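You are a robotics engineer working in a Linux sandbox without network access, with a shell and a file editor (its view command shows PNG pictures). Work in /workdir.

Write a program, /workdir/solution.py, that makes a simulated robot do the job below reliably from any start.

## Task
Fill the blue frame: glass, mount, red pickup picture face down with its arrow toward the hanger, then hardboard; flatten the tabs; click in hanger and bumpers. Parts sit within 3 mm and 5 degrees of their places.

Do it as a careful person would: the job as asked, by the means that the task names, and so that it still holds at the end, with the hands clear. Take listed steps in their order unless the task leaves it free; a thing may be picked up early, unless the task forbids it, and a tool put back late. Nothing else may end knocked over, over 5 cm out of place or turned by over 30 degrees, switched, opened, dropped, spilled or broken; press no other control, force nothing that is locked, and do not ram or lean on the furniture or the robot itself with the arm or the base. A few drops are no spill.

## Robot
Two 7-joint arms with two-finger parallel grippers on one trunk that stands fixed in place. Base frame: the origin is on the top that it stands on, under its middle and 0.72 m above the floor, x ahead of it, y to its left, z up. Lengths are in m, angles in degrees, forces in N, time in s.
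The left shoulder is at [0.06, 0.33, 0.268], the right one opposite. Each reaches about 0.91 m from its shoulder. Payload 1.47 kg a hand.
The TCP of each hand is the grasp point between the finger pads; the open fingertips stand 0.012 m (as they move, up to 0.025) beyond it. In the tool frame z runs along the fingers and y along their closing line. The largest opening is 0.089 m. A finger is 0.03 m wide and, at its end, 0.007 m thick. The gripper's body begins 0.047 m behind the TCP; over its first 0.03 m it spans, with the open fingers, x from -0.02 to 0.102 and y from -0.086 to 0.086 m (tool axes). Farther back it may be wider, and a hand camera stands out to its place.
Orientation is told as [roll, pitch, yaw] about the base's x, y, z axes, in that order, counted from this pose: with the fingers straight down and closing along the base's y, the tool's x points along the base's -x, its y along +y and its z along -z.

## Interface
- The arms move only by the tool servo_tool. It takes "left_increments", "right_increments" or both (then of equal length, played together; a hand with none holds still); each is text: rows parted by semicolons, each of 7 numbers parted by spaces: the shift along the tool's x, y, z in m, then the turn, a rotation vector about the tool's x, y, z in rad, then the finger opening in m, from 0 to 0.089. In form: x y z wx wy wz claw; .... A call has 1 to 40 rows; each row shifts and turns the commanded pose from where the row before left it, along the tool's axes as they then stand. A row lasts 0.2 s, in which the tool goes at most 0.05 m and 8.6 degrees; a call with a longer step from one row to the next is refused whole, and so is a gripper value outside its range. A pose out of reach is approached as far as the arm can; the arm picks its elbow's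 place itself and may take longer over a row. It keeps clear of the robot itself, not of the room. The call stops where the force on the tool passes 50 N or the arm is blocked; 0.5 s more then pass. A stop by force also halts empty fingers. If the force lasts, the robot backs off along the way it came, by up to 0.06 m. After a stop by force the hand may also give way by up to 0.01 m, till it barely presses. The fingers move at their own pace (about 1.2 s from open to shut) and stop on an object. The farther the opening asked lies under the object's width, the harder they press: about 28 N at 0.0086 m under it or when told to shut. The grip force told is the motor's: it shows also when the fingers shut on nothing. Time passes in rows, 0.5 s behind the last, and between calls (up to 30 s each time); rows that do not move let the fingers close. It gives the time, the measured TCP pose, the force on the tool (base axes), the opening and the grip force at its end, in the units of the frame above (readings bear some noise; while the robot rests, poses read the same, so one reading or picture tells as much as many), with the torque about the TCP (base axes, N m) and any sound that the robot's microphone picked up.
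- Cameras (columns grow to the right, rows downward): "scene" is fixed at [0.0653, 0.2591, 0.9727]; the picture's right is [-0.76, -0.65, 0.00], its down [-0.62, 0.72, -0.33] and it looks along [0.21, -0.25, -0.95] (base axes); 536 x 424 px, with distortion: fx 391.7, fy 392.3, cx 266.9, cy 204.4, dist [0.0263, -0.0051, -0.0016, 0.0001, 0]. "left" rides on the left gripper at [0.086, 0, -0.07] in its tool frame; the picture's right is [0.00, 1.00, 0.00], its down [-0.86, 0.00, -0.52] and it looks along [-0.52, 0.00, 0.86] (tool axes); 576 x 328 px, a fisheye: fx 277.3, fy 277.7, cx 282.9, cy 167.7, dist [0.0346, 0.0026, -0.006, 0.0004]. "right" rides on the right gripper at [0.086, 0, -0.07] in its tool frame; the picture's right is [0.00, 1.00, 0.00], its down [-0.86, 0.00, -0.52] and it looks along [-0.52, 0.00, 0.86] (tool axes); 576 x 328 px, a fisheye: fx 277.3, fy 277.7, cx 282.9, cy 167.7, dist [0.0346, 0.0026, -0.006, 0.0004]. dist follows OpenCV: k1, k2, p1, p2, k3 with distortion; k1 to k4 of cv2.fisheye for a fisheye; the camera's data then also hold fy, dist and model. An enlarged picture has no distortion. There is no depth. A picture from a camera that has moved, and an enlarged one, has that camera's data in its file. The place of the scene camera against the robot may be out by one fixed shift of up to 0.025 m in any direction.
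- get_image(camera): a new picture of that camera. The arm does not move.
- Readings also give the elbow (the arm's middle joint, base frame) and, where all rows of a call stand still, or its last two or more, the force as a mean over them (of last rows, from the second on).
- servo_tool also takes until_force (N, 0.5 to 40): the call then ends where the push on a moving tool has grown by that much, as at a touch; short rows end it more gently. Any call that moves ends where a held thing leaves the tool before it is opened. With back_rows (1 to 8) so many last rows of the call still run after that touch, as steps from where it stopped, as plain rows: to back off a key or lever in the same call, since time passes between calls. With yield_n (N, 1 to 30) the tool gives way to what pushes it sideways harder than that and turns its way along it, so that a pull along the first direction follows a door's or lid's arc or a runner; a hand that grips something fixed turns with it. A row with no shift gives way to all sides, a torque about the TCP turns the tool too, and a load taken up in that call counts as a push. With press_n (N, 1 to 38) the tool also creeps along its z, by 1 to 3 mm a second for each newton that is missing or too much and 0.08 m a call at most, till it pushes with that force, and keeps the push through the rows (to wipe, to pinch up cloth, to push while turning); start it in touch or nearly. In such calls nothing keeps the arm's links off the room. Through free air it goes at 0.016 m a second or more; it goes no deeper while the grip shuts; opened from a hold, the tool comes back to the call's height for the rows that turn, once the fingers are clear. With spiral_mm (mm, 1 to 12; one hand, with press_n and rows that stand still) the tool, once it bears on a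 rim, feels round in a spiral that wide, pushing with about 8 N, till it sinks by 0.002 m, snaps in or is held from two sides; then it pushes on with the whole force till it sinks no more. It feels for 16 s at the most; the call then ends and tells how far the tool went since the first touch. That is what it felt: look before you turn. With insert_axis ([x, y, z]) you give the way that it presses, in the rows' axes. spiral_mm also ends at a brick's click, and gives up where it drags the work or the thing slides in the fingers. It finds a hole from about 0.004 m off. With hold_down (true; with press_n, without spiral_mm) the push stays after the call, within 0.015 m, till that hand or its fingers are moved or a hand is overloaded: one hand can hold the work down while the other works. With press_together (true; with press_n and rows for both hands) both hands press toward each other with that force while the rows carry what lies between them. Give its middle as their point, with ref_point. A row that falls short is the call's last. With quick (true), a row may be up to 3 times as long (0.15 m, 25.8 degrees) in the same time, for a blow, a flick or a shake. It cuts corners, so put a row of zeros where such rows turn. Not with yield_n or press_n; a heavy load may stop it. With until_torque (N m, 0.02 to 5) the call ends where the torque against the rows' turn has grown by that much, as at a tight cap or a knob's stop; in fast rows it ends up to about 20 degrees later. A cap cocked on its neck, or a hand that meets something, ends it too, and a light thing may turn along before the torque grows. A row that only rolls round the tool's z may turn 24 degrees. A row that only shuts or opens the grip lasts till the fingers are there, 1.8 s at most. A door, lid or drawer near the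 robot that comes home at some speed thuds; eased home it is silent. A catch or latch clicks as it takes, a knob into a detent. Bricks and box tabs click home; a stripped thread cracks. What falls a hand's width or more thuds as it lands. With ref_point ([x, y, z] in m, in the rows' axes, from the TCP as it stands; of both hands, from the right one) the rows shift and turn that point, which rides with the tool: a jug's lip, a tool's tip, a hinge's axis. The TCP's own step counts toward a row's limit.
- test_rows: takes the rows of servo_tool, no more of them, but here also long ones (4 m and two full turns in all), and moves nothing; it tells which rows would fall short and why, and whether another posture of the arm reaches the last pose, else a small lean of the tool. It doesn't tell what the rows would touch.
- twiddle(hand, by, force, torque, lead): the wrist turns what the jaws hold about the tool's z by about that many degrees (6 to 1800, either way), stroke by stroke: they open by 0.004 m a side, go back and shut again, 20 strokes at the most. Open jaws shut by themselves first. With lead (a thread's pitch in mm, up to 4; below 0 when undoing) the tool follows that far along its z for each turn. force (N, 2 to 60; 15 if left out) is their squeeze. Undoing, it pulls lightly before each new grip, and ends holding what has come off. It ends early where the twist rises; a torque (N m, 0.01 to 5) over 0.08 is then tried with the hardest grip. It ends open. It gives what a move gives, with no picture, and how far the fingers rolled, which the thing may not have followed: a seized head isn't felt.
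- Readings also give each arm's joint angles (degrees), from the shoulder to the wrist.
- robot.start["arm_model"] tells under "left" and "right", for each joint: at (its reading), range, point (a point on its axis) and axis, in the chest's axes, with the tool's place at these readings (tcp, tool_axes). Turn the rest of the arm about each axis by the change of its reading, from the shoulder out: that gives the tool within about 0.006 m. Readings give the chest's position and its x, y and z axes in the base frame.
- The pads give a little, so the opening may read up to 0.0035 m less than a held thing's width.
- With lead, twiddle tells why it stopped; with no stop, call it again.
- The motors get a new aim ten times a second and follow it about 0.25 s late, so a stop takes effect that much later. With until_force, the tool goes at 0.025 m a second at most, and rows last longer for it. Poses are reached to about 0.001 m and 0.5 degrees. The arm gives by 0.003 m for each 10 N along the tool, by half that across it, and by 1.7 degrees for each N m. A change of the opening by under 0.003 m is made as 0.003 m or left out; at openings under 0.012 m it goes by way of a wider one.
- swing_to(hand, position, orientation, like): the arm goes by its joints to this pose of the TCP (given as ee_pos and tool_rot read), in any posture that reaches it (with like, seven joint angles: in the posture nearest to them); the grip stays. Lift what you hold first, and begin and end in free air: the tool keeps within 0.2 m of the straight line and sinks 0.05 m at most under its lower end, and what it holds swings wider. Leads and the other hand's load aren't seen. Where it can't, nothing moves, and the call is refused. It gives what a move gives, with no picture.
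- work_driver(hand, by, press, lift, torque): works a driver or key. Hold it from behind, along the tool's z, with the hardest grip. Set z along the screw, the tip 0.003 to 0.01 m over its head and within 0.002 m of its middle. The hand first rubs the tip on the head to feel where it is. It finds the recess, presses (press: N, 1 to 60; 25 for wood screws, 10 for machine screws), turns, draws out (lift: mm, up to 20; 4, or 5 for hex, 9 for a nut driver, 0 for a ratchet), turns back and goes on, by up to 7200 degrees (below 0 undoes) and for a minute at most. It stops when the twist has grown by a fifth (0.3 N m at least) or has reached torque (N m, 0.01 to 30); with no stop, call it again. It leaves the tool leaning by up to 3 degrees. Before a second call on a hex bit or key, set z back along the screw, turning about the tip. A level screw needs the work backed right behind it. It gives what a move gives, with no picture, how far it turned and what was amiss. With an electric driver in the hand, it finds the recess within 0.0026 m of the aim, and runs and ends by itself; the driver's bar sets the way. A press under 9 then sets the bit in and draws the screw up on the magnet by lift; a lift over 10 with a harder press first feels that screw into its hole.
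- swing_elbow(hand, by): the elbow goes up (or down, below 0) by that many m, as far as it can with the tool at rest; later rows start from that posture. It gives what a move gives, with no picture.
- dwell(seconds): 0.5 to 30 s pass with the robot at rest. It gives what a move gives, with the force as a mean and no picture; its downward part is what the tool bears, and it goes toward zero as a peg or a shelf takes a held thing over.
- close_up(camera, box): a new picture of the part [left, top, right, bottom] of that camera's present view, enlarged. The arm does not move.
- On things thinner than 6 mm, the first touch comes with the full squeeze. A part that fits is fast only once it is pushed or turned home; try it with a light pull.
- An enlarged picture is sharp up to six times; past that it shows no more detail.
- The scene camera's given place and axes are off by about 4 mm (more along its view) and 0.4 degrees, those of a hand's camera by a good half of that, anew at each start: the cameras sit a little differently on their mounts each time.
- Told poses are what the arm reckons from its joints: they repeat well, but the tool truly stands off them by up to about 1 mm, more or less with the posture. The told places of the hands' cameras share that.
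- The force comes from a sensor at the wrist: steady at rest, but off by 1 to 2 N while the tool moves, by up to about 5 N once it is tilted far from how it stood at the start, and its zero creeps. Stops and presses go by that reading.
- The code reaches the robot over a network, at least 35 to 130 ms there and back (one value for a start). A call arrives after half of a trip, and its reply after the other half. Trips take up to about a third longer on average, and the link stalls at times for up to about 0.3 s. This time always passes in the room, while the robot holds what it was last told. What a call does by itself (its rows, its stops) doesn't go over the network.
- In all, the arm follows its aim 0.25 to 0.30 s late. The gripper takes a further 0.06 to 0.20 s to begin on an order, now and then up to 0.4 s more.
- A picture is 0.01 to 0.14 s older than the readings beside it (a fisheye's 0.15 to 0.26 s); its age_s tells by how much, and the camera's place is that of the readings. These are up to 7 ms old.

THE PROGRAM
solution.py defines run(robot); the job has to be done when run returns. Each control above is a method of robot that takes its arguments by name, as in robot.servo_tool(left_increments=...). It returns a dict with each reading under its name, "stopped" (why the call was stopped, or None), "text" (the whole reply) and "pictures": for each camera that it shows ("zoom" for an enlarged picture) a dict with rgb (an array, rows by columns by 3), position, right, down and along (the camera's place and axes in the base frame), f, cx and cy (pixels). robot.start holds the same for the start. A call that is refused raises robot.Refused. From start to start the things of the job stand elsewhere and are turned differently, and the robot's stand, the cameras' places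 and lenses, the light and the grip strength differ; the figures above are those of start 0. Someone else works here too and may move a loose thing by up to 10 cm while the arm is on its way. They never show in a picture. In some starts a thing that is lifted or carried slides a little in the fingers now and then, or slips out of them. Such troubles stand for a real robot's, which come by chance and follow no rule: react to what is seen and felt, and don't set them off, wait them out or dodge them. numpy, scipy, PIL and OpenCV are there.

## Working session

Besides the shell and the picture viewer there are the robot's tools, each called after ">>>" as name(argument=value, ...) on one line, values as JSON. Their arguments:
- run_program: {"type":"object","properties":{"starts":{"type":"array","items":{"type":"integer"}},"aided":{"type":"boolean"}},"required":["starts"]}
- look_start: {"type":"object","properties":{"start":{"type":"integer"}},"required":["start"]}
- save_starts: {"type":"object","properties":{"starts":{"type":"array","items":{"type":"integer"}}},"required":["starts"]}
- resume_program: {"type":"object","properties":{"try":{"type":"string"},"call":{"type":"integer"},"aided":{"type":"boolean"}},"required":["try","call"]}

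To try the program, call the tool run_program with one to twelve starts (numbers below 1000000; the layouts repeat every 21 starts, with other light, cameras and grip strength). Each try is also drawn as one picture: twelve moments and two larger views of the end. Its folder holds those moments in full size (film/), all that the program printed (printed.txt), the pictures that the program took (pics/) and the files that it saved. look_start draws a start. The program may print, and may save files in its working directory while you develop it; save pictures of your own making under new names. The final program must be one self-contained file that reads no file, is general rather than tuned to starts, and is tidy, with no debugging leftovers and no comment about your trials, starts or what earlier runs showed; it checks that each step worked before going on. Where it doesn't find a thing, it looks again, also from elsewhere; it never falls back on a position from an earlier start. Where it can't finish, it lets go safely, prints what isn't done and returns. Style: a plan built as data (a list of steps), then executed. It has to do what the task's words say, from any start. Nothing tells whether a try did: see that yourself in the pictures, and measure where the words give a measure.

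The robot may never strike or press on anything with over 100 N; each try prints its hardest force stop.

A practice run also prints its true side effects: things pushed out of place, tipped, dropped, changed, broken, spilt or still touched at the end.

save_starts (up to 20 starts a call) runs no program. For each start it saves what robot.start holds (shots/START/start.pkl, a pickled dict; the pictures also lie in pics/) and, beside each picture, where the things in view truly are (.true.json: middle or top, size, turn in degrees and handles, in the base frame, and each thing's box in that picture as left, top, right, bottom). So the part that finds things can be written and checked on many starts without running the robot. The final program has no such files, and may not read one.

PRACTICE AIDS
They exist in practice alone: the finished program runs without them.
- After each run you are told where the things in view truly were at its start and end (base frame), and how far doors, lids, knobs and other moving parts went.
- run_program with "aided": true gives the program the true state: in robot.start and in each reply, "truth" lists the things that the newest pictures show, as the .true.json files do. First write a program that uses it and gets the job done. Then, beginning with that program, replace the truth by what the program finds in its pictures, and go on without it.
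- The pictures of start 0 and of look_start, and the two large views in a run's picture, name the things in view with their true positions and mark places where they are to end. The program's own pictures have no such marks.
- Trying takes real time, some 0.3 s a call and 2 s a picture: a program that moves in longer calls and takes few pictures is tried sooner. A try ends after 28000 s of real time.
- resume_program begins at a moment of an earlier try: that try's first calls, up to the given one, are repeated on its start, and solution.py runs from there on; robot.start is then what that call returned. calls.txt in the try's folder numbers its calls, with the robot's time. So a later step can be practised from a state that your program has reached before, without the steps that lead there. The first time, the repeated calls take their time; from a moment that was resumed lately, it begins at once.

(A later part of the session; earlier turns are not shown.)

```bash
cd /workdir && grep -B5 "hold_down" runs/051*/log.txt | sed -e "s/, 'insert_axis.*\]//" -e 's/ w [0-9.]* / /' | tr -s ' ' | cut -c1-200; grep "^TAB\|TROUBLE" runs/051*/log.txt
```

```text
#9 354 se r [256.5 -24.5 54.5] [ -20 0 -180] F [ 0.3 0.3 -0.4] q [ 62 -4 -2 160 56 12 7] 
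#10 357 se r [256.6 -24.5 41.8] [ -20 0 -180] F [0.3 0.5 0.4] q [ 63 0 -2 158 64 10 -1] {'until_force': 3.0} TOUCH 
#11 358 se r [256.7 -24.6 40.8] [ -20 0 -180] F [-2.5 -3.1 12.2] q [ 63 0 -2 158 66 10 -2] 
#12 359 se r [256.8 -24.5 40.4] [ -20 0 -180] F [-5. -6.2 22.3] q [ 63 0 -2 158 67 10 -3] 
#13 360 se r [256.9 -24.4 40.3] [ -21 0 -180] F [-5.5 -8.4 31.1] q [ 63 0 -2 158 68 10 -5] 
#14 362 se r [256.9 -24.5 40.1] [ -21 0 -180] F [-1.3 -2.5 29.9] q [ 63 0 -1 157 71 10 -7] {'press_n': 32, 'hold_down': True} 
--
#88 453 se l [258.8 107.9 54.6] [ 20 0 -180] F [ 0.3 -0.2 -0.4] q [ 54 -16 -6 171 50 15 1] 
#89 456 se l [258.9 108.1 41.7] [ 20 0 -180] F [0.4 0. 0. ] q [ 59 -12 -9 170 60 13 -8] {'until_force': 3.0} TOUCH 
#90 457 se l [258.9 108. 40.5] [ 20 0 -180] F [-3.6 3.3 15.1] q [ 60 -11 -10 170 62 12 -10] 
#91 458 se l [259. 108.1 40.1] [ 20 0 -180] F [-7.4 7.2 29.6] q [ 60 -11 -10 169 63 12 -10] 
#92 459 se l [259.2 108. 40.1] [ 20 0 -180] F [-7.7 7.6 30.8] q [ 60 -11 -10 169 63 12 -11] 
#93 461 se l [259.2 108.3 40. ] [ 21 0 -180] F [-2.9 2.3 32.8] q [ 61 -11 -10 169 66 12 -13] {'press_n': 32, 'hold_down': True} 
#94 463 se l [259.1 108.3 40. ] [ 21 0 -180] F [ 0.4 1.6 30.7] q [ 61 -11 -10 169 66 12 -14] {'press_n': 32, 'hold_down': True} 
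TABS [0, 0, 0, 0, 0, 0] [257.06  41.78  20.05   0.11   0.01 -72.43]
TAB 3 (0, 0, 15) 30 -0.9 [ 0.3 -1.3 30.8]
TAB 1 (0, 0, 0) 30 -0.7 [-0.4 -0.7 30.4]
TAB 2 (0, 0, 0) 30 -0.6 [ 0.4 -0.9 32.5]
TABS [0, 1, 1, 1, 0, 0] [257.98  42.16  20.05   0.11   0.01 -72.54]
TAB 5 (0, 0, 0) 30 -0.2 [ 0.1  1.3 30.6]
TAB 4 (0, 0, 0) 30 -0.2 [ 0.2  1.4 30.4]
TAB 0 (0, 0, 0) 30 -0.1 [ 0.2  1.  32.9]
TABS [1, 1, 1, 1, 1, 1] [258.33  41.85  20.05   0.11   0.01 -72.64]
```

```bash
cd /workdir && ls && ls w && wc -l w/*.py && cat w/parts.py
```

```text
pics
runs
shots
solution.py
start0
w
w_030
w_034
w_043
w_046
w_049
R.pkl
a1.py
a10.py
a11.py
a12.py
a13.py
a14.py
a2.py
a3.py
a4.py
a5.py
a6.py
a7.py
a8.py
a9.py
ana1.py
ana2.py
ana3.py
ana4.py
arm.py
arm0.py
base.py
before_wrap.py
build.py
c1.py
c2.py
cal.pkl
core.py
dev.py
e1.py
e10.py
e11.py
e12.py
e13.py
e14.py
e15.py
e16.py
e17.py
e18.py
e19.py
e2.py
e20.py
e3.py
e4.py
e5.py
e6.py
e7.py
e8.py
e9.py
ed.py
final.py
head.txt
job.py
kin.py
lg.sh
m0.png
m1.png
m1.py
m10.py
m11.py
m12.py
m1a.txt
m1b.txt
m2.png
m2.py
m3.png
m3.py
m4.py
m4a.txt
m4b.txt
m5.py
m6.py
m7.py
m8.py
m9.py
main_dev.py
main_final.py
make.py
mem.txt
mock.py
mont.py
mont2.py
o1.txt
o2.txt
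off.py
p1.py
p2.py
p3.py
p4.py
p5.py
parts.py
pk.py
see.py
sm.py
t.png
t1.py
t2.png
t52.png
t66.png
t80.png
tabs.pkl
tile.py
v1.py
x1.py
x2.py
x3.py
x4.py
x5.py
x6.py
y1.py
y2.py
y3.py
y4.py
y5.py
y6.py
y7.py
z1.py
z10.py
z11.py
z12.py
z13.py
z2.py
z3.py
z4.py
z5.py
z6.py
z7.py
z8.py
z9.py
    17 w/a1.py
     7 w/a10.py
    13 w/a11.py
    13 w/a12.py
    14 w/a13.py
     9 w/a14.py
    12 w/a2.py
    11 w/a3.py
    12 w/a4.py
    17 w/a5.py
    13 w/a6.py
     5 w/a7.py
    10 w/a8.py
    10 w/a9.py
    23 w/ana1.py
    21 w/ana2.py
    37 w/ana3.py
    22 w/ana4.py
   387 w/arm.py
    85 w/arm0.py
    45 w/base.py
  1757 w/before_wrap.py
    16 w/build.py
    31 w/c1.py
    12 w/c2.py
   248 w/core.py
    47 w/dev.py
    23 w/e1.py
    24 w/e10.py
    47 w/e11.py
    34 w/e12.py
    11 w/e13.py
    28 w/e14.py
    16 w/e15.py
    14 w/e16.py
    47 w/e17.py
    10 w/e18.py
    77 w/e19.py
    23 w/e2.py
    62 w/e20.py
    24 w/e3.py
    24 w/e4.py
    17 w/e5.py
    41 w/e6.py
    13 w/e7.py
    18 w/e8.py
    17 w/e9.py
     4 w/ed.py
    79 w/final.py
   372 w/job.py
    19 w/kin.py
    50 w/m1.py
     8 w/m10.py
    10 w/m11.py
    26 w/m12.py
     9 w/m2.py
    16 w/m3.py
    21 w/m4.py
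    46 w/m5.py
    21 w/m6.py
    18 w/m7.py
    24 w/m8.py
    15 w/m9.py
    22 w/main_dev.py
    11 w/main_final.py
    18 w/make.py
    48 w/mock.py
    21 w/mont.py
    17 w/mont2.py
    33 w/off.py
   186 w/p1.py
    10 w/p2.py
     9 w/p3.py
     5 w/p4.py
    12 w/p5.py
   343 w/parts.py
    16 w/pk.py
   381 w/see.py
    11 w/sm.py
     9 w/t1.py
    12 w/tile.py
    21 w/v1.py
    11 w/x1.py
     9 w/x2.py
    27 w/x3.py
    18 w/x4.py
     7 w/x5.py
    14 w/x6.py
    17 w/y1.py
    20 w/y2.py
    13 w/y3.py
     6 w/y4.py
    19 w/y5.py
    14 w/y6.py
    20 w/y7.py
     9 w/z1.py
    24 w/z10.py
    31 w/z11.py
    22 w/z12.py
    12 w/z13.py
    13 w/z2.py
    14 w/z3.py
    29 w/z4.py
     8 w/z5.py
     8 w/z6.py
    17 w/z7.py
    17 w/z8.py
    29 w/z9.py
  5815 total


# Where fingers close on a part: the hand's yaws, the point between the fingertips, the part's width there,
# and whether its head stays free for the other hand. They are listed by the part's kind and roll.
Pinch = collections.namedtuple("Pinch", "yaws point width head_free", defaults=[False])
ANY_YAW = range(0, 360, 15)
PINCHES = {("bumper", 0): [Pinch(ANY_YAW, (0, 0, 0.0015), 0.014)],
           ("bumper", TIPPED): [Pinch((90, -90), (0, 0.002, -0.0054), 0.014), Pinch((90, -90), (0, -0.0035, 0.0017), 0.014)],
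           ("bumper", 90): [Pinch((-90,), (0, -0.004, -0.0165), 0.0046, True), Pinch((90, -90), (0, -0.004, 0.0045), 0.014),
                            Pinch((0, 180), (0, -0.004, 0.0015), 0.015)],
           ("bumper", 180): [Pinch(ANY_YAW, (0, 0, 0.001), 0.0046, True), Pinch(ANY_YAW, (0, 0, 0.0065), 0.014)],
           ("hanger", 0): [Pinch((0, 180), (0, 0, 0.0015), 0.012), Pinch((90, -90), (0, 0, 0.0015), 0.044)],
           ("hanger", 90): [Pinch((-90,), (0, -0.003, 0.0045), 0.044, True), Pinch((90,), (0, -0.003, 0.0045), 0.044),
                            *(Pinch((0, 180), (x, -0.003, 0.0015), 0.015) for x in (0.016, -0.016))],
           ("hanger", 180): [Pinch((90, -90), (0, 0, 0.006), 0.044, True), Pinch((0, 180), (0, 0, 0.006), 0.012)]}
# The hand's pitch, and where along the fingers' width the part then sits.
LEANS = [(0, 0), (0, 0.009), (0, -0.009)] + [
    (-side * pitch, side * offset / 1000)
    for pitch, offset in ((15, 10), (15, 4), (22, 10), (22, 4), (30, 10), (35, 10), (30, 4), (35, 4),
                          (22, -3), (22, -7), (30, -3))
    for side in (1, -1)]
HOVER = 0.045
BEARINGS = np.array([heading(yaw) for yaw in range(0, 360, 5)])
MEETINGS = [(0.33, 0, 0.13), (0.38, 0, 0.2), (0.42, 0, 0.28)]
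# Each seat's kind of part, its place in the frame, the number of its holes and a way along the wood.
SEATS = {"hanger": ("hanger", HOLES[4:].mean(0), (4, 5), X),
         **{f"bumper {k + 1}": ("bumper", HOLES[k], (k,), -X * np.sign(HOLES[k, 0])) for k in range(4)}}
# Offsets at which the pegs are tried, along and across the camera's line of sight.
PEG_SEARCH = np.array([(0, 0, 0), (-1.7, 0, 0), (1.7, 0, 0), (0, 1.5, 0), (0, -1.5, 0), (-3.4, 0, 0), (3.4, 0, 0),
                       (-1.7, 1.5, 0), (1.7, -1.5, 0), (1.7, 1.5, 0), (-1.7, -1.5, 0), (-5.1, 0, 0), (5.1, 0, 0)]) / 1000


def grips(pinch, roll, leans=LEANS):
    """Tool poses, in a part's frame, at which the fingers close on it."""
    rest = turn(X, -roll)
    for pitch, offset in leans if pinch.point[2] > 0 else leans[:1]:
        corner = (math.copysign(0.015, pitch) + offset) * math.sin(math.radians(pitch))
        if pitch and pinch.width < 0.005:
            lift = corner + 0.0018  # On a peg, the fingers' low corner has to pass over the head.
        elif roll == 0 and corner > 0.0045:
            lift = max(0, corner - 0.007)  # It cannot stay above the pegs, so it goes down to the bench.
        else:
            lift = max(0, corner - 0.002)
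        for yaw in pinch.yaws if lift < 0.004 else ():
            yield placed(rest @ downward(yaw, pitch), [offset, 0, fingertip(pinch.width)], pinch.point + rest[:, 2] * lift)


def sweep(balls, height):
    """How far the balls stand out toward each bearing, below a height."""
    low = balls[balls[:, 2] - balls[:, 3] < height]
    return np.max(low[:, :3] @ BEARINGS.T + low[:, 3:], axis=0, initial=-1.0)


def promising(options, part, opening, touches):
    """The grips that may miss what the fingers have met, the likeliest first.

    Each touch is the height at which it came, and balls that cover the fingers where they were to go."""
    if not touches:
        return options
    height = max(touch[0] for touch in touches)
    met = np.min([sweep(balls, height) for _, balls in touches], 0)
    chances = np.array([np.clip(met - sweep(moved_balls(part @ grip, finger_balls(opening)), height), 0, 0.006).sum()
                        for grip in options])
    return [options[k] for k in np.argsort(-(chances // 0.02), kind="stable") if chances[k] > 0.005]


def opening_for(width):
    return width + (0.014 if width > 0.01 else 0.0075)


def drawn_back(tool, distance):
    return tool @ pose(-Z * distance)


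def reaching(tool):
    return [drawn_back(tool, HOVER), tool]


def by_the_head(arm):
    """Tells whether a hand holds its part so that the pegs stand clear ahead of the fingers."""
    corners = apply(inverse(arm.held), [[x, 0, fingertip(arm.width)] for x in (-0.015, 0.015)])
    return arm.held[2, 2] < -0.7 and arm.width < 0.02 and corners[:, 2].min() > -0.002


class Parts(Tabs):
    """Clicks the hanger and the bumpers into the frame."""

    def list_parts(self):
        """Notes where the loose parts may lie."""
        views, self.views = self.views or self.survey(self.arms), []
        fixtures = [box for name, box in self.things.items() if name.startswith("slot")] + ROBOT_BODY
        taken = [(self.frame @ pose(SEATS[name][1]), np.array([0.022 * (name == "hanger"), 0, 0])) for name in self.seated]
        self.things = {name: box for name, box in self.things.items() if not name.startswith("loose")}
        self.spots = {}
        for kind in PARTS:
            def likelihood(spot):
                ball = np.array([[*spot[0], 0.012]])
                on_frame = np.all(np.abs(apply(inverse(self.frame), spot[0])[:2]) < FRAME_HALF)
                possible = (box_gap(ball, fixtures + taken) > 0 and ball_gap(ball, self.bases) > -0.008
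                            and on_frame == (spot[0][2] > 0.01))
                return possible * spot[1] * 0.5 ** sum(np.linalg.norm(spot[0] - place) < 0.02 for place in self.barren)
            spots = spot_parts(kind, views) + spot_parts(kind, views, self.frame, (0.14, 0.14))
            spots.sort(key=likelihood, reverse=True)
            missing = sum(seat[0] == kind for name, seat in SEATS.items() if name not in self.seated)
            self.spots[kind] = [place for place, _ in filter(likelihood, spots[:missing])]
            log('SPOTS', kind, [(np.round(s[0] * 1000).astype(int).tolist(), round(float(likelihood(s)), 2)) for s in spots[:missing + 2]])  #DEV
            for k, place in enumerate(self.spots[kind]):
                self.things[f"loose {kind} {k}"] = (pose(place), np.array([0.005, 0.005, 0.015]))

    def examine(self, kind, spot):
        """Looks at a spot from three sides; gives the roll and pose of the part there, or None."""
        def from_sides(arm):
            arm.grip(OPEN)
            views, first = [], azimuth(spot - arm.shoulder) + 180
            for pitch in (0, -15, 0):
                def novelty(yaw):
                    apart = [abs(wrap(yaw - azimuth(view.camera[:3, 2]))) for view in views]
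                    return min([110] + apart) - 0.1 * abs(wrap(yaw - first))
                angles = [(yaw, other) for pitches in ((pitch, pitch + 15, pitch - 15), (-30, 30, -40))
                          for yaw in sorted(ANY_YAW, key=novelty, reverse=True) for other in pitches]
                views.append(arm.look(spot + Z * 0.008, 0.04, 0.19, angles))
            return views
        return find_part(kind, self.with_either_arm(spot, from_sides), spot)

    def take(self, arm, kind, roll, part, width, options, touches, blockers=()):
        """Closes a hand on a part that lies on the bench or in the other hand."""
        opening = opening_for(width)
        own = [name for name, (at, _) in self.things.items()
               if name.startswith("loose") and np.hypot(*(at - part)[:2, 3]) < 0.018]
        spare = own + ["frame"] * bool(part[2, 3] > FRAME_HEIGHT)
        leeway = (0.003, 0.003, 0, 0, 0, 0 if kind == "bumper" and roll % 180 == 0 else 3)
        arm.grip(opening)
        for _ in range(16):
            grip = arm.approach(promising(options, part, opening, touches), lambda grip: reaching(part @ grip),
                                arm.clear_of(opening, spare, margin=0.002, low=CLUTTER / 2))
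            view, hands = arm.zoom(part[:3, 3], 0.04), [*blockers, (fingers(opening), arm.tool)]
            before = part  #DEV
            part = fit(PARTS[kind], [view], part, leeway, rest_axes(part, roll), hands)[0]
            log('HOVER', arm.side, kind, round(1000 * evidence(PARTS[kind], [view], part, hands)), six(inverse(before) @ part))  #DEV
            require(evidence(PARTS[kind], [view], part, hands) > 0.5 * LEAST_EVIDENCE[kind],
                    f"the {kind} is no longer there")
            arm.feel(part @ grip, step=0.003)
            log('DOWN', six(inverse(part @ grip) @ arm.tool))  #DEV
            if (inverse(arm.tool) @ part @ grip)[2, 3] < 0.0032:
                break
            touches.append((moved_balls(arm.tool, finger_balls(opening))[:, 2].min() - 0.002,
                            moved_balls(part @ grip, finger_balls(opening))))
            arm.move(drawn_back(part @ grip, HOVER))
        else:
            raise NoWay(f"something is in the fingers' way at the {kind}")
        arm.grip(0.0)
        log('WIDTH', arm.width * 1000)  #DEV
        if not 0.7 * width < arm.width < width + 0.002:
            arm.grip(opening)
            raise Trouble(f"the fingers did not close on the {kind}")
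        arm.holds, arm.held = kind, inverse(arm.tool) @ part
        arm.held[1, 3] = inverse(grip)[1, 3]
        for name in own:
            del self.things[name]
        return arm

    def check_part(self, arm):
        """Measures how the part sits in the fingers; gives the camera's line of sight to it."""
        part = arm.tool @ arm.held
        view, hand = arm.zoom(part[:3, 3], 0.03), [(fingers(arm.width), arm.tool)]
        axes = pose(apply(part, [0, 0, 0.004]), arm.tool[:3, :3])
        seen, share = fit(PARTS[arm.holds], [view], part, (0.003, 0, 0, 0, 1.5 * (arm.holds == "hanger"), 0), axes, hand)
        log('HELD', arm.holds, round(share, 2), round(1000 * evidence(PARTS[arm.holds], [view], seen, hand)), six(inverse(axes) @ seen @ inverse(part) @ axes))  #DEV
        require(share > 0.3, f"the {arm.holds} does not show in the fingers")
        arm.held = inverse(arm.tool) @ seen
        return unit(seen[:3, 3] - view.eye)

    def pick_part(self, kind):
        """Lifts a loose part; gives the arm and its pinch."""
        if self.spots is None or not self.spots[kind]:
            self.list_parts()
        spots, self.spots = self.spots, None
        require(spots[kind], f"no {kind} is in sight")
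        spot = spots[kind].pop(0)
        found = self.examine(kind, spot)
        if found is None:
            self.barren.append(spot)
            raise Trouble(f"no {kind} is where one seemed to be")
        (roll, part), touches = found, []
        for pinch in PINCHES[kind, roll]:
            options = list(grips(pinch, roll))
            with contextlib.suppress(NoWay):
                arm = self.with_either_arm(spot, lambda arm: self.take(arm, kind, roll, part, pinch.width, options, touches))
                arm.move(drawn_back(arm.aim, HOVER), step=0.012)
                self.spots = spots
                return arm, pinch
        raise Trouble(f"the {kind} is out of the fingers' reach")

    def set_down(self, arm):
        """Lays the held part on the hardboard, where either hand can take it from any side."""
        kind, opening = arm.holds, opening_for(arm.width)
        roll = min((0, 90, 180, 270), key=lambda roll: rest_axes(arm.held, roll)[2, 2])

        def plan(yaw):
            return [placed(turn(Z, yaw) @ turn(X, roll), [0, 0, 0.0015], self.frame[:3, 3] + Z * lift) @ inverse(arm.held)
                    for lift in (0.05, 0.02, -0.002)]
        arm.other.park()
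        over, low, deep = plan(arm.approach(ANY_YAW, plan,
                                            arm.clear_of(opening, spare=["frame"], load=False, low=CLUTTER / 2)))
        arm.move(low)
        arm.feel(deep, force=2)
        arm.grip(opening)
        arm.holds = None
        arm.move(over, step=0.012)
        if self.spots is not None:
            self.spots[kind].insert(0, self.frame[:3, 3])

    def meeting(self, giver):
        """The giver's pose from which the other hand gets its part by the head, and that hand's grips; or None."""
        taker, pinch = giver.other, PINCHES[giver.holds, 0][0]
        for place, lean in itertools.product(MEETINGS, (45, 60, 30, 88, 75)):
            tool = placed(downward(-90 * giver.sign, -lean), giver.held[:3, 3], place)
            part = tool @ giver.held
            joints = giver.posture_for([tool, drawn_back(tool, 0.06)], giver.clear_of(giver.width))
            if part[2, 2] > -0.1 and joints is not None:
                clear = taker.clear_of(opening_for(pinch.width), other=(joints, giver.width), margin=0.008)
                options = [grip for grip in grips(pinch, 0, LEANS[:1])
                           if taker.posture_for(reaching(part @ grip), clear) is not None]
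                if options:
                    return tool, options
        return None

    def hand_over(self, giver):
        """Passes a part to the other hand, which takes it by the head; tells whether there was a way."""
        taker, kind = giver.other, giver.holds
        taker.park()
        meeting = self.meeting(giver)
        if meeting is None:
            return False
        giver.approach(meeting[:1], lambda at: [at, drawn_back(at, 0.06)], giver.clear_of(giver.width))
        self.check_part(giver)
        self.take(taker, kind, 0, giver.tool @ giver.held, PINCHES[kind, 0][0].width, meeting[1], [],
                  [(fingers(giver.width), giver.tool)])
        giver.grip(giver.width + 0.014)
        giver.holds = None
        giver.move(drawn_back(giver.aim, 0.06), step=0.015)
        giver.park()
        return True

    def fetch_part(self, kind):
        """Gets a part into a hand, held by its head with the pegs ahead; gives that arm."""
        for _ in range(3):
            arm, pinch = self.pick_part(kind)
            if by_the_head(arm):
                return arm
            if pinch.head_free and self.hand_over(arm):
                return arm.other
            self.set_down(arm)
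        raise Trouble(f"the {kind} cannot be taken by its head")

    def seat(self, name, yaw):
        return self.frame @ pose(SEATS[name][1], turn(Z, yaw))

    def inserting(self, arm, name, yaw):
        """Tool poses: to see the hole from, over the wood beside it, over the hole, home, and drawn back."""
        home = self.seat(name, yaw) @ inverse(arm.held)
        over = shifted(home, Z * (PEG + 0.004))
        peek = shifted(home, Z * 0.03 - 0.012 * heading(azimuth(home[:3, 0])))
        return [peek, shifted(over, self.frame[:3, :3] @ SEATS[name][3] * 0.008), over, home, drawn_back(home, 0.04)]

    def find_seat(self, arm, name):
        """Shifts the frame's pose so that the seat's nearest hole lies where the hand's camera sees it."""
        eye = apply(inverse(self.frame) @ arm.tool, CAMERA_MOUNT[:3, 3])
        number = min(SEATS[name][2], key=lambda number: np.linalg.norm(HOLES[number] - eye))
        hole = apply(self.frame, HOLES[number])
        view = arm.zoom(hole, 0.03)
        pixel = find_hole(view, self.frame, number)
        require(pixel is not None, f"the hole for the {name} does not show")
        log('HOLE', (view.on_plane(pixel, hole) - hole) * 1000)  #DEV
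        self.set_frame(shifted(self.frame, view.on_plane(pixel, hole) - hole))

    def insert(self, arm, name):
        """Lets the held part's pegs down into their holes, and leaves it there."""
        kind, opening, clicks = arm.holds, opening_for(arm.width), self.clicks
        yaws = sorted(PINCHES[kind, 0][0].yaws, key=lambda yaw: gap(arm.aim, self.inserting(arm, name, yaw)[0])[1])
        yaw = arm.approach(yaws, lambda yaw: self.inserting(arm, name, yaw),
                           arm.clear_of(opening, spare=["frame"], load=False, low=CLUTTER / 2))
        self.find_seat(arm, name)
        sight = self.check_part(arm)
        _, beside, over, _, _ = self.inserting(arm, name, yaw)
        arm.move(shifted(beside, Z * 0.006))
        require(arm.feel(shifted(beside, -Z * 0.012), force=2), f"the {kind} does not come down on the frame")
        level = arm.tool[2, 3]
        error = level - (over[2, 3] - 0.004)
        arm.held = inverse(arm.tool) @ shifted(arm.tool @ arm.held, -error * sight / sight[2])
        arm.move(shifted(arm.aim, Z * 0.004))
        _, _, over, home, away = self.inserting(arm, name, yaw)
        log('LEVEL', round(error * 1000, 1))  #DEV
        for slip in PEG_SEARCH:
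            arm.settle(shifted(over, turn(Z, azimuth(sight)) @ slip), apply(arm.held, [0, 0, -PEG]))
            miss = (apply(arm.tool @ arm.held, [0, 0, -PEG]) - self.seat(name, yaw)[:3, 3]) @ turn(Z, azimuth(sight)) * 1000  #DEV
            arm.feel(at_height(arm.aim, home[2, 3]))
            first = level - arm.tool[2, 3]  #DEV
            if level - arm.tool[2, 3] < 0.004:
                arm.press(10)
            entered = level - arm.tool[2, 3] > 0.0035
            log('PEG', miss[:2], round(first * 1000, 1), round((level - arm.tool[2, 3]) * 1000, 1), 'sight', round(math.degrees(math.acos(-sight[2]))))  #DEV
            if entered:
                break
            arm.back_off(Z * 0.009)
        else:
            raise Trouble(f"the {kind} does not go into its seat")
        arm.grip(opening)
        arm.holds, self.seated[name] = None, clicks
        arm.back_off(away[:3, 3] - home[:3, 3])

    def press_home(self, arm, name):
        """Presses on a part that stands in its seat till it clicks."""
        def plan(yaw):
            return [placed(downward(yaw), TIP, apply(self.seat(name, 0), Z * (PART_TOP + lift)))
                    for lift in (0.025, 0.008, -0.004)]
        kind, clicks = SEATS[name][0], self.seated[name]
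        yaws = sorted(azimuth(self.frame[:3, 0]) + np.array(PINCHES[kind, 0][0].yaws),
                      key=lambda yaw: gap(arm.aim, plan(yaw)[0])[1])
        arm.grip(0.0)
        over, low, deep = plan(arm.approach(yaws, plan, arm.clear_of(0.0, spare=["frame"])))
        arm.move(low)
        if not arm.feel(deep):
            self.spots = None
            del self.seated[name]
            raise Trouble(f"the {name} is not in its seat")
        log('TOP', round((arm.tool[2, 3] - deep[2, 3] - 0.004) * 1000, 1))  #DEV
        for force in (25, 35, 43):
            arm.bear_down(force)
            log('PRESS', force, arm.force, self.clicks - clicks)  #DEV
            if self.clicks > clicks:
                break
        arm.back_off(over[:3, 3] - arm.aim[:3, 3])
        require(self.clicks > clicks, f"the {name} does not click")

    def click_in(self, name):
        kind = SEATS[name][0]
        if name in self.seated:
            self.with_either_arm(self.seat(name, 0)[:3, 3], lambda arm: self.press_home(arm, name))
        else:
            arm = next((arm for arm in self.arms if arm.holds == kind), None) or self.fetch_part(kind)
            self.insert(arm, name)
            self.press_home(arm, name)
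```

```bash
cd /workdir && cat w/arm.py w/final.py w/main_final.py
```

```text
# --------------------------------------------------------------------------- bulk
OPEN = 0.088
CLUTTER = 0.04
USUAL_STIFFNESS, GREATEST_STIFFNESS, SIDE_STIFFNESS = 3600, 10000, 2000
ROBOT_BODY = [(pose([0.0, 0.0, 0.05]), np.array([0.05, 0.05, 0.05])),
              (pose([-0.02, 0.0, 0.1]), np.array([0.095, 0.026, 0.011])),
              (pose([0.0, 0.0, 0.5]), np.array([0.03, 0.03, 0.5]))]
# High postures, fingers down, through which an arm swings where the straight way is barred.
HUBS = [np.array([swing, shoulder, 0, elbow, 0, 180.0 - shoulder - elbow, roll]) for swing in (0, 35, 70, 100)
        for shoulder, elbow in ((-20, 120), (-15, 85), (15, 95)) for roll in (-110, 0, 110)]
COVERS = {"bumper": np.array([[0, 0, 0.003, 0.009]]),
          "hanger": np.array([[x, 0, 0.002, 0.009] for x in (-0.016, 0, 0.016)]),
          **dict.fromkeys(THICKNESS, np.array([[x, 0, z, 0.004] for x in np.linspace(-0.09, 0.09, 9)
                                               for z in np.linspace(-0.13, 0, 7)]))}


def fingertip(opening):
    """How far the fingertips stand beyond the TCP."""
    return 0.0115 + 0.055 * (math.sqrt(1 - (opening / 0.11 - 0.148) ** 2) - 0.75)


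def fingers(opening):
    """The fingers as a shape in the tool's frame."""
    return Shape(0.01, *(slab(0.03, 0.012, -0.05, fingertip(opening), (0, side * (opening / 2 + 0.006)))
                         for side in (1, -1)))


def mirrored(balls):
    return np.vstack([balls, np.array(balls) * [1, -1, 1, 1]])


def finger_balls(opening):
    """Balls (x, y, z, radius) in the tool's frame that cover the fingers."""
    tip, side = fingertip(opening), opening / 2
    return mirrored([(x, side + 0.0035, tip - 0.0035, 0.0035) for x in (-0.0115, -0.004, 0.004, 0.0115)] +
                    [(x, side + 0.007, tip - back, 0.008) for x in (-0.007, 0.007) for back in (0.014, 0.027, 0.04)] +
                    [(0, side + 0.018, tip - 0.058, 0.019)])


def hand_balls(opening):
    """Balls that cover the gripper's body and its camera."""
    return np.vstack([mirrored([(0, 0.035 + 0.35 * opening, -0.061, 0.02), (0, 0.025, -0.1, 0.038), (0, 0.043, -0.16, 0.013),
                                (-0.044, 0.01, -0.09, 0.017), (-0.044, 0.01, -0.11, 0.017)]),
                      [(0, 0, -0.145, 0.045), (0.091, 0, -0.077, 0.021), (0.058, 0, -0.103, 0.015)]])


def moved_balls(a, balls):
    return np.c_[apply(a, balls[:, :3]), balls[:, 3]]


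def ball_row(start, end, radius, count):
    return np.c_[np.linspace(start, end, count), np.full(count, radius)]


def ball_gap(some, others):
    return (cdist(some[:, :3], others[:, :3]) - some[:, 3:] - others[:, 3]).min()


def box_gap(balls, boxes):
    """The least gap between the balls and the boxes (pose, half size)."""
    gaps = [np.linalg.norm(np.maximum(np.abs((balls[:, :3] - at[:3, 3]) @ at[:3, :3]) - half, 0), axis=1) - balls[:, 3]
            for at, half in boxes]
    return np.min(gaps) if gaps else 1.0


def lowest_beside(balls):
    """How low the balls come to the left and right of the bench's working part."""
    return np.min((balls[:, 2] - balls[:, 3])[np.abs(balls[:, 1]) + balls[:, 3] > 0.58], initial=1.0)


# --------------------------------------------------------------------------- arms
class Arm:
    """One arm with its hand and camera."""

    def __init__(self, cell, side):
        self.cell, self.robot, self.side = cell, cell.robot, side
        start = self.robot.start
        self.chain = Chain(start["arm_model"][side], pose(start["chest position"], np.array(start["chest axes"]).T))
        self.shoulder = self.chain.points[0]
        self.sign = np.sign(self.shoulder[1])
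        self.rest = pose([0.43, 1.15 * self.shoulder[1], 0.33], downward(180))
        self.aim = self.tool
        self.opening = min(OPEN, self.width)
        self.correction = np.eye(4)
        self.holds, self.held = None, None
        self.trail = collections.deque(maxlen=8)

    # ---- readings
    def reading(self, name):
        return np.array(self.cell.readings[f"{self.side}_{name}"], float)

    @property
    def tool(self):
        angles = Rotation.from_euler("xyz", self.reading("tool_rot"), degrees=True)
        return pose(self.reading("ee_pos"), angles.as_matrix() @ TOOL_DOWN)

    @property
    def joints(self):
        return self.reading("joint angles")

    @property
    def width(self):
        return float(self.reading("grip_width"))

    @property
    def force(self):
        return self.reading("contact_force")

    @property
    def load(self):
        """Balls in the tool's frame that cover what the hand holds."""
        return moved_balls(self.held, COVERS[self.holds]) if self.holds else np.zeros((0, 4))

    @property
    def other(self):
        return self.cell.right if self is self.cell.left else self.cell.left

    # ---- planning
    def bulk(self, joints, opening):
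        """Balls that cover the upper arm, the arm from the elbow to the hand, and the fingers."""
        tool, points, axes = self.chain.forward(joints)
        along = unit(axes[4] * (axes[4] @ (points[4] - points[3])))
        upper = np.vstack([ball_row(points[0], points[2], 0.07, 5), [[*points[0], 0.095]]])
        lower = np.vstack([[[*points[3], 0.09], [*points[4], 0.07]],
                           ball_row(points[4] - 0.32 * along, points[4] - 0.07 * along, 0.065, 5),
                           ball_row(apply(tool, [0, 0, -0.25]), apply(tool, [0, 0, -0.19]), 0.052, 2),
                           moved_balls(tool, hand_balls(opening))])
        return upper, lower, moved_balls(tool, finger_balls(opening))

    def clear_of(self, opening, spare=(), load=True, other=None, margin=0.004, floor=-1.0, low=CLUTTER):
        """A test of postures: is the arm off the bench, the robot and all things but the spared ones?"""
        boxes = [box for name, box in self.cell.things.items() if name not in spare]
        partner = np.vstack(self.other.bulk(*(other or (self.other.joints, self.other.opening)))[:2])
        load = self.load if load else self.load[:0]
        beside = min(0.4, lowest_beside(np.vstack(self.bulk(self.joints, opening)[:2])) - 0.02)

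        def clear(joints):
            upper, lower, tips = self.bulk(joints, opening)
            tips = np.vstack([tips, moved_balls(self.chain.forward(joints)[0], load)])
            links, outer = np.vstack([upper, lower]), np.vstack([lower, tips])
            return ((lower[:, 2] - lower[:, 3]).min() > low and (tips[:, 2] - tips[:, 3]).min() > floor
                    and lowest_beside(links) > beside
                    and box_gap(links, boxes) > 0.004 + margin and box_gap(tips, boxes) > margin
                    and box_gap(np.vstack([upper, outer]), ROBOT_BODY) > 0.006 and ball_gap(outer, self.cell.bases) > 0.006
                    and ball_gap(outer[2:], upper[-1:]) > -0.025 and ball_gap(np.vstack([upper, outer]), partner) > margin)
        return clear

    def can_follow(self, joints, path, clear):
        postures = self.chain.follow(joints, path)
        return postures is not None and all(map(clear, postures))

    def posture_for(self, path, clear):
        """A posture at the path's first pose from which the servo can follow it in the clear, or None."""
        for joints in self.chain.postures(path[0]):
            if clear(joints) and self.can_follow(joints, path[1:], clear):
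                return joints
        return None

    def ways_up(self, start, joints):
        """Poses over a start, with their postures, that the servo reaches in the clear."""
        near = self.clear_of(self.opening, margin=0.0)
        outward, homeward = (heading(azimuth(v)) for v in (start[:3, 3] - self.shoulder, self.rest[:3, 3] - start[:3, 3]))
        yield start, joints
        for lift in (0.04, 0.1, 0.18, 0.28):
            for way in (Z, unit(Z - start[:3, 2] + 0.8 * outward), unit(Z + 0.7 * homeward), unit(Z - 0.5 * outward)):
                postures = self.chain.follow(joints, [shifted(start, way * lift)])
                if postures and all(map(near, postures[1:] if near(joints) else postures[-1:])):
                    yield shifted(start, way * lift), postures[-1]
                    break

    def route(self, target, joints):
        """Poses with their postures: one to rise to, and those to swing through till over the target; or None."""
        far = self.clear_of(self.opening, margin=0.012, floor=CLUTTER)

        def free(first, last):
            line = np.linspace(first[1], last[1], 3 + int(np.abs(last[1] - first[1]).max() / 4))
            return all(map(far, line[::-4])) and all(map(far, line))
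        outs = [out for out in self.ways_up(self.aim, self.joints) if far(out[1])]
        overs = [over for over in self.ways_up(target, joints) if far(over[1]) and self.chain.room(over[1]) > 10]
        for out, over in sorted(itertools.product(outs, overs), key=lambda pair: pair[0][0][2, 3] + pair[1][0][2, 3]):
            if free(out, over):
                return [out, over]
        hubs = [(self.chain.forward(hub)[0], hub) for hub in (*self.trail, *HUBS) if far(hub)]
        ways = [[out] for out in outs if overs]
        for way in ways:
            over = next((over for over in overs if len(way) > 1 and free(way[-1], over)), None)
            if over:
                return way + [over]
            reached = [free(way[-1], hub) for hub in hubs]
            ways += [way + [hub] for hub in itertools.compress(hubs, reached)]
            hubs = [hub for hub, taken in zip(hubs, reached) if not taken]
        return None

    # ---- moving
    def rows(self, path):
        text, here = [], self.aim
        for there in path:
            step = inverse(here) @ there
            text.append(" ".join(f"{v:.6f}" for v in (*step[:3, 3], *rotvec(step[:3, :3]), self.opening)))
            here = there
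        return {f"{self.side}_increments": "; ".join(text)}

    def steps(self, targets, step, degrees=7.5):
        path = [self.aim]
        for target in targets:
            path += between(path[-1], target, step, degrees)
        return path[1:]

    def play(self, path, **options):
        """Runs a row to each pose; gives why the servo stopped, or None."""
        for first in range(0, len(path), 40):
            rows = path[first:first + 40]
            stopped = self.cell.note(self.robot.servo_tool(**self.rows(rows), **options))
            self.aim = self.tool if stopped else rows[-1]
            if stopped:
                return stopped
        return None

    def move(self, *targets, step=0.035):
        """Moves through free air."""
        stopped = self.play(self.steps(targets, step))
        distance, angle = gap(self.tool, self.aim)
        if stopped or distance > 0.005 or angle > 2.5:
            self.aim = self.tool
            raise Trouble(f"the {self.side} hand did not get through: {stopped or 'it fell short'}")

    def settle(self, target, local):
        """Moves to a pose, and on sideways till the readings put a point of the tool where that pose has it."""
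        self.move(target, step=0.015)
        for allowed in (0.0004, 0.0005, 0.0006, 0.0007, 0.0008):
            error = (apply(target, local) - apply(self.tool, local)) * [1, 1, 0]
            if np.linalg.norm(error) < allowed:
                break
            self.move(shifted(self.aim, 0.6 * error))

    def feel(self, *targets, force=3.0, step=0.002):
        """Moves slowly till something is touched; tells whether it was."""
        stopped = self.play(self.steps(targets, step), until_force=force)
        if stopped and "as much as was asked" not in stopped:
            raise Trouble(f"the {self.side} hand was stopped: {stopped}")
        return bool(stopped)

    def press(self, force, drag=0 * Z, **options):
        """From a touch, keeps pushing straight down with a force while the tool sinks or is dragged sideways."""
        path = [shifted(self.aim, drag * share) for share in np.linspace(0, 1, 7)]
        self.play(path, press_n=force, insert_axis=(-self.aim[2, :3]).tolist(), **options)

    def hold_down(self, force):
        """From a touch, presses down for good, and gives way sideways so as not to push the work along."""
        self.bear_down(force)
        for _ in range(4):
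            self.press(force, self.force * [1, 1, 0] / SIDE_STIFFNESS, hold_down=True)
            if np.hypot(*self.force[:2]) < 3 or self.force[2] < force / 2:
                break

    def shove(self, target):
        """Pushes sideways till the tool, which gives under the load, has come to a pose."""
        self.play(self.steps([target], 0.003))
        for _ in range(2):
            lag = (target - self.tool)[:3, 3] * [1, 1, 0]
            if np.linalg.norm(lag) > 0.0025:
                self.play(self.steps([shifted(self.aim, lag)], 0.003))

    def bear_down(self, force):
        """From a touch, pushes straight down till the hand bears that force."""
        start = self.aim
        for _ in range(12):
            step = min((force - self.force[2]) / USUAL_STIFFNESS, (49 - np.linalg.norm(self.force)) / GREATEST_STIFFNESS)
            if step < 0.0005 or start[2, 3] - self.aim[2, 3] > 0.025:
                break
            if self.play(self.steps([shifted(self.aim, -Z * step)], 0.002)):
                break

    def back_off(self, by):
        """Leaves a contact, in which the commanded pose may lie deeper than the tool."""
        self.play(self.steps([shifted(self.aim, by)], 0.012))
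        if gap(self.tool, self.aim)[0] > 0.0015:
            self.aim = self.tool

    def grip(self, opening):
        if opening != self.opening:
            self.opening = opening
            self.play([self.aim])

    def reaches(self, *targets):
        return "fall short" not in self.robot.test_rows(**self.rows(self.steps(targets, 0.02)[:40]))["text"]

    def swing(self, target, joints):
        angles = Rotation.from_matrix(target[:3, :3] @ TOOL_DOWN.T).as_euler("xyz", degrees=True)
        self.trail.append(self.joints)
        try:
            stopped = self.cell.note(self.robot.swing_to(hand=self.side, position=target[:3, 3].tolist(),
                                                         orientation=angles.tolist(), like=joints.tolist()))
        except self.robot.Refused:
            return False
        self.aim = self.tool if stopped else target
        if stopped:
            raise Trouble(f"the {self.side} arm was stopped: {stopped}")
        return True

    def travel(self, target, joints):
        """Goes to a pose in a given posture by a free way; tells whether there was one."""
        route = self.route(target, joints)
        if route is None:
            return False
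        if route[0][0] is not self.aim:
            self.move(route[0][0])
        if not all(self.swing(*stop) for stop in route[1:]):
            return False
        if route[-1][0] is not target:
            if not self.reaches(target):
                return False
            self.move(target)
        return True

    def approach(self, options, plan, clear):
        """Goes to the start of the path that `plan` makes of the first workable option; gives that option."""
        for option in options:
            path = plan(option)
            joints = self.posture_for(path, clear)
            if joints is not None and self.travel(path[0], joints) and (len(path) == 1 or self.reaches(*path[1:])):
                return option
        raise NoWay(f"the {self.side} hand finds no free way")

    def park(self):
        if gap(self.aim, self.rest)[0] > 0.01:
            self.approach((0, 0.05, 0.1), lambda lift: [shifted(self.rest, Z * lift)], self.clear_of(self.opening))

    # ---- looking
    def wide(self):
        time.sleep(0.25)
        return View(self.robot.get_image(camera=self.side)["pictures"][self.side], self.correction)

    def zoom(self, point, radius):
        """An enlarged picture of a ball around a point."""
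        lens = self.cell.lenses[self.side]
        camera = self.tool @ CAMERA_MOUNT @ self.correction
        middle = lens.project(point, camera)
        half = np.clip(lens.lens[0, 0] * math.atan2(radius, np.linalg.norm(point - camera[:3, 3])), 28, 160)
        middle = np.clip(middle, half, np.array(lens.rgb.shape[1::-1]) - half)
        box = [int(round(v)) for v in (*(middle - half), *(middle + half))]
        time.sleep(0.25)
        return View(self.robot.close_up(camera=self.side, box=box)["pictures"]["zoom"], self.correction)

    def look(self, point, radius, distance, angles, aside=0.0):
        """Pictures a place from the first of the (yaw, pitch) that the arm can take."""
        sight = apply(CAMERA_MOUNT, np.array([aside, -0.14, 0.99]) * distance)
        screens = np.vstack([self.cell.bases, *self.other.bulk(self.other.joints, self.other.opening)[:2]])

        def open_sight(at):
            line = ball_row(point, apply(at, CAMERA_MOUNT[:3, 3]), 0.008, 20)[2:]
            return ball_gap(line, screens) > 0 and box_gap(line, ROBOT_BODY) > 0
        self.approach(filter(open_sight, (placed(downward(*angle), sight, point) for angle in angles)), lambda at: [at],
                      self.clear_of(self.opening, margin=0.012, floor=CLUTTER))
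        return self.zoom(point, radius).leave_out(np.vstack([moved_balls(self.tool, finger_balls(self.opening)), screens]))


class Cell:
    """The robot and what is known of the things around it."""

    def __init__(self, robot):
        self.robot, self.readings = robot, robot.start
        self.things = {}
        self.clicks = 0
        self.left, self.right = self.arms = Arm(self, "left"), Arm(self, "right")
        self.bases = np.vstack([ball_row(arm.shoulder * [1, 1, 0], arm.shoulder, 0.062, 10) for arm in self.arms])
        self.lenses = {side: View(robot.start["pictures"][side]) for side in ("left", "right")}

    def note(self, reply):
        self.readings = reply
        self.clicks += any(sound in str(reply.get("heard", "")) for sound in ("snap", "click"))
        return reply["stopped"]

    def nearest_first(self, point):
        return sorted(self.arms, key=lambda arm: np.linalg.norm(point - arm.shoulder))

    def with_either_arm(self, point, action):
        """Does something at a place with the nearer arm, or with the other where that finds no way."""
        near, far = self.nearest_first(point)
        for arm in (near, far):
            with contextlib.suppress(NoWay):
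                arm.other.park()
                return action(arm)
        far.park()
        return action(near)


class Job(Parts):
    """Works through a plan, and gets over troubles where it can."""

    @property
    def faults(self):
        """What ends a step: its own checks, a refused call, or a picture that cannot be made sense of."""
        return Trouble, self.robot.Refused, ValueError, cv2.error

    def draw_back(self):
        """Notes what the hands still hold, and takes them out of any contact."""
        for arm in self.arms:
            if arm.holds and arm.width < 0.0006:
                log('LOST', arm.holds)  #DEV
                arm.holds, self.spots = None, None
            if np.linalg.norm(arm.force) > 8 or not arm.clear_of(arm.opening, margin=0.008, floor=CLUTTER)(arm.joints):
                arm.back_off(-0.04 * arm.aim[:3, 2])

    def recover(self, regrip):
        """Gets ready for another go: finds the frame anew, and puts down a part that is badly held."""
        self.draw_back()
        if self.frame is not None:
            self.with_either_arm(self.frame[:3, 3], self.see_frame)
        for arm in self.arms:
            if arm.holds in PARTS and (regrip or not by_the_head(arm)):
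                self.set_down(arm)

    def clear_hands(self):
        for arm in self.arms:
            arm.park()
            arm.grip(OPEN)

    def let_go(self):
        """Puts down what the hands hold and takes them away, as far as that can be done."""
        with contextlib.suppress(*self.faults):
            self.draw_back()
        for arm in self.arms:
            with contextlib.suppress(*self.faults):
                if arm.holds:
                    self.set_down(arm) if arm.holds in PARTS else self.return_sheet(arm)
            with contextlib.suppress(*self.faults):
                if arm.holds:
                    arm.feel(at_height(arm.aim, 0.02), step=0.005)
                    arm.grip(opening_for(arm.width))
                    arm.holds = None
                    arm.back_off(Z * 0.05)
        with contextlib.suppress(*self.faults):
            self.clear_hands()

    def attempt(self, step, *things):
        """Carries out one step; gives what was wrong in the end, or None."""
        complaint = None
        for count in range(ATTEMPTS):
            try:
                if complaint:
                    self.recover(regrip=count > 1)
                step(self, *things)
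                return None
            except self.faults as trouble:
                complaint = str(trouble)
                log('TROUBLE', complaint, 'call', self.robot.n, [f.name for f in traceback.extract_tb(trouble.__traceback__)][1:])  #DEV
        return complaint


ATTEMPTS = 6
PLAN = [("find the frame", Job.find_frame),
        ("measure the right camera", Job.calibrate, "right"),
        ("measure the left camera", Job.calibrate, "left"),
        ("find the sheets", Job.find_sheets),
        ("find the hanger and the bumpers", Job.list_parts),
        ("lay in the glass", Job.lay_sheet, "glass"),
        ("lay in the mount", Job.lay_sheet, "mount"),
        ("lay in the picture", Job.lay_sheet, "picture"),
        ("see that the arrow points to the hanger", Job.check_arrow),
        ("lay in the hardboard", Job.lay_sheet, "hardboard"),
        ("flatten the tabs", Job.flatten_tabs),
        *((f"click in the {name}", Job.click_in, name) for name in SEATS),
        ("take the hands away", Job.clear_hands)]


def run(robot):
    job = Job(robot)
    for number, (_, *step) in enumerate(PLAN):
        complaint = job.attempt(*step)
        if complaint:
            job.let_go()
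            print(f"Stopped, as {complaint}. Not done: {'; '.join(left[0] for left in PLAN[number:])}.")
            return
    print("The frame is filled, and its tabs, hanger and bumpers are in place.")
```

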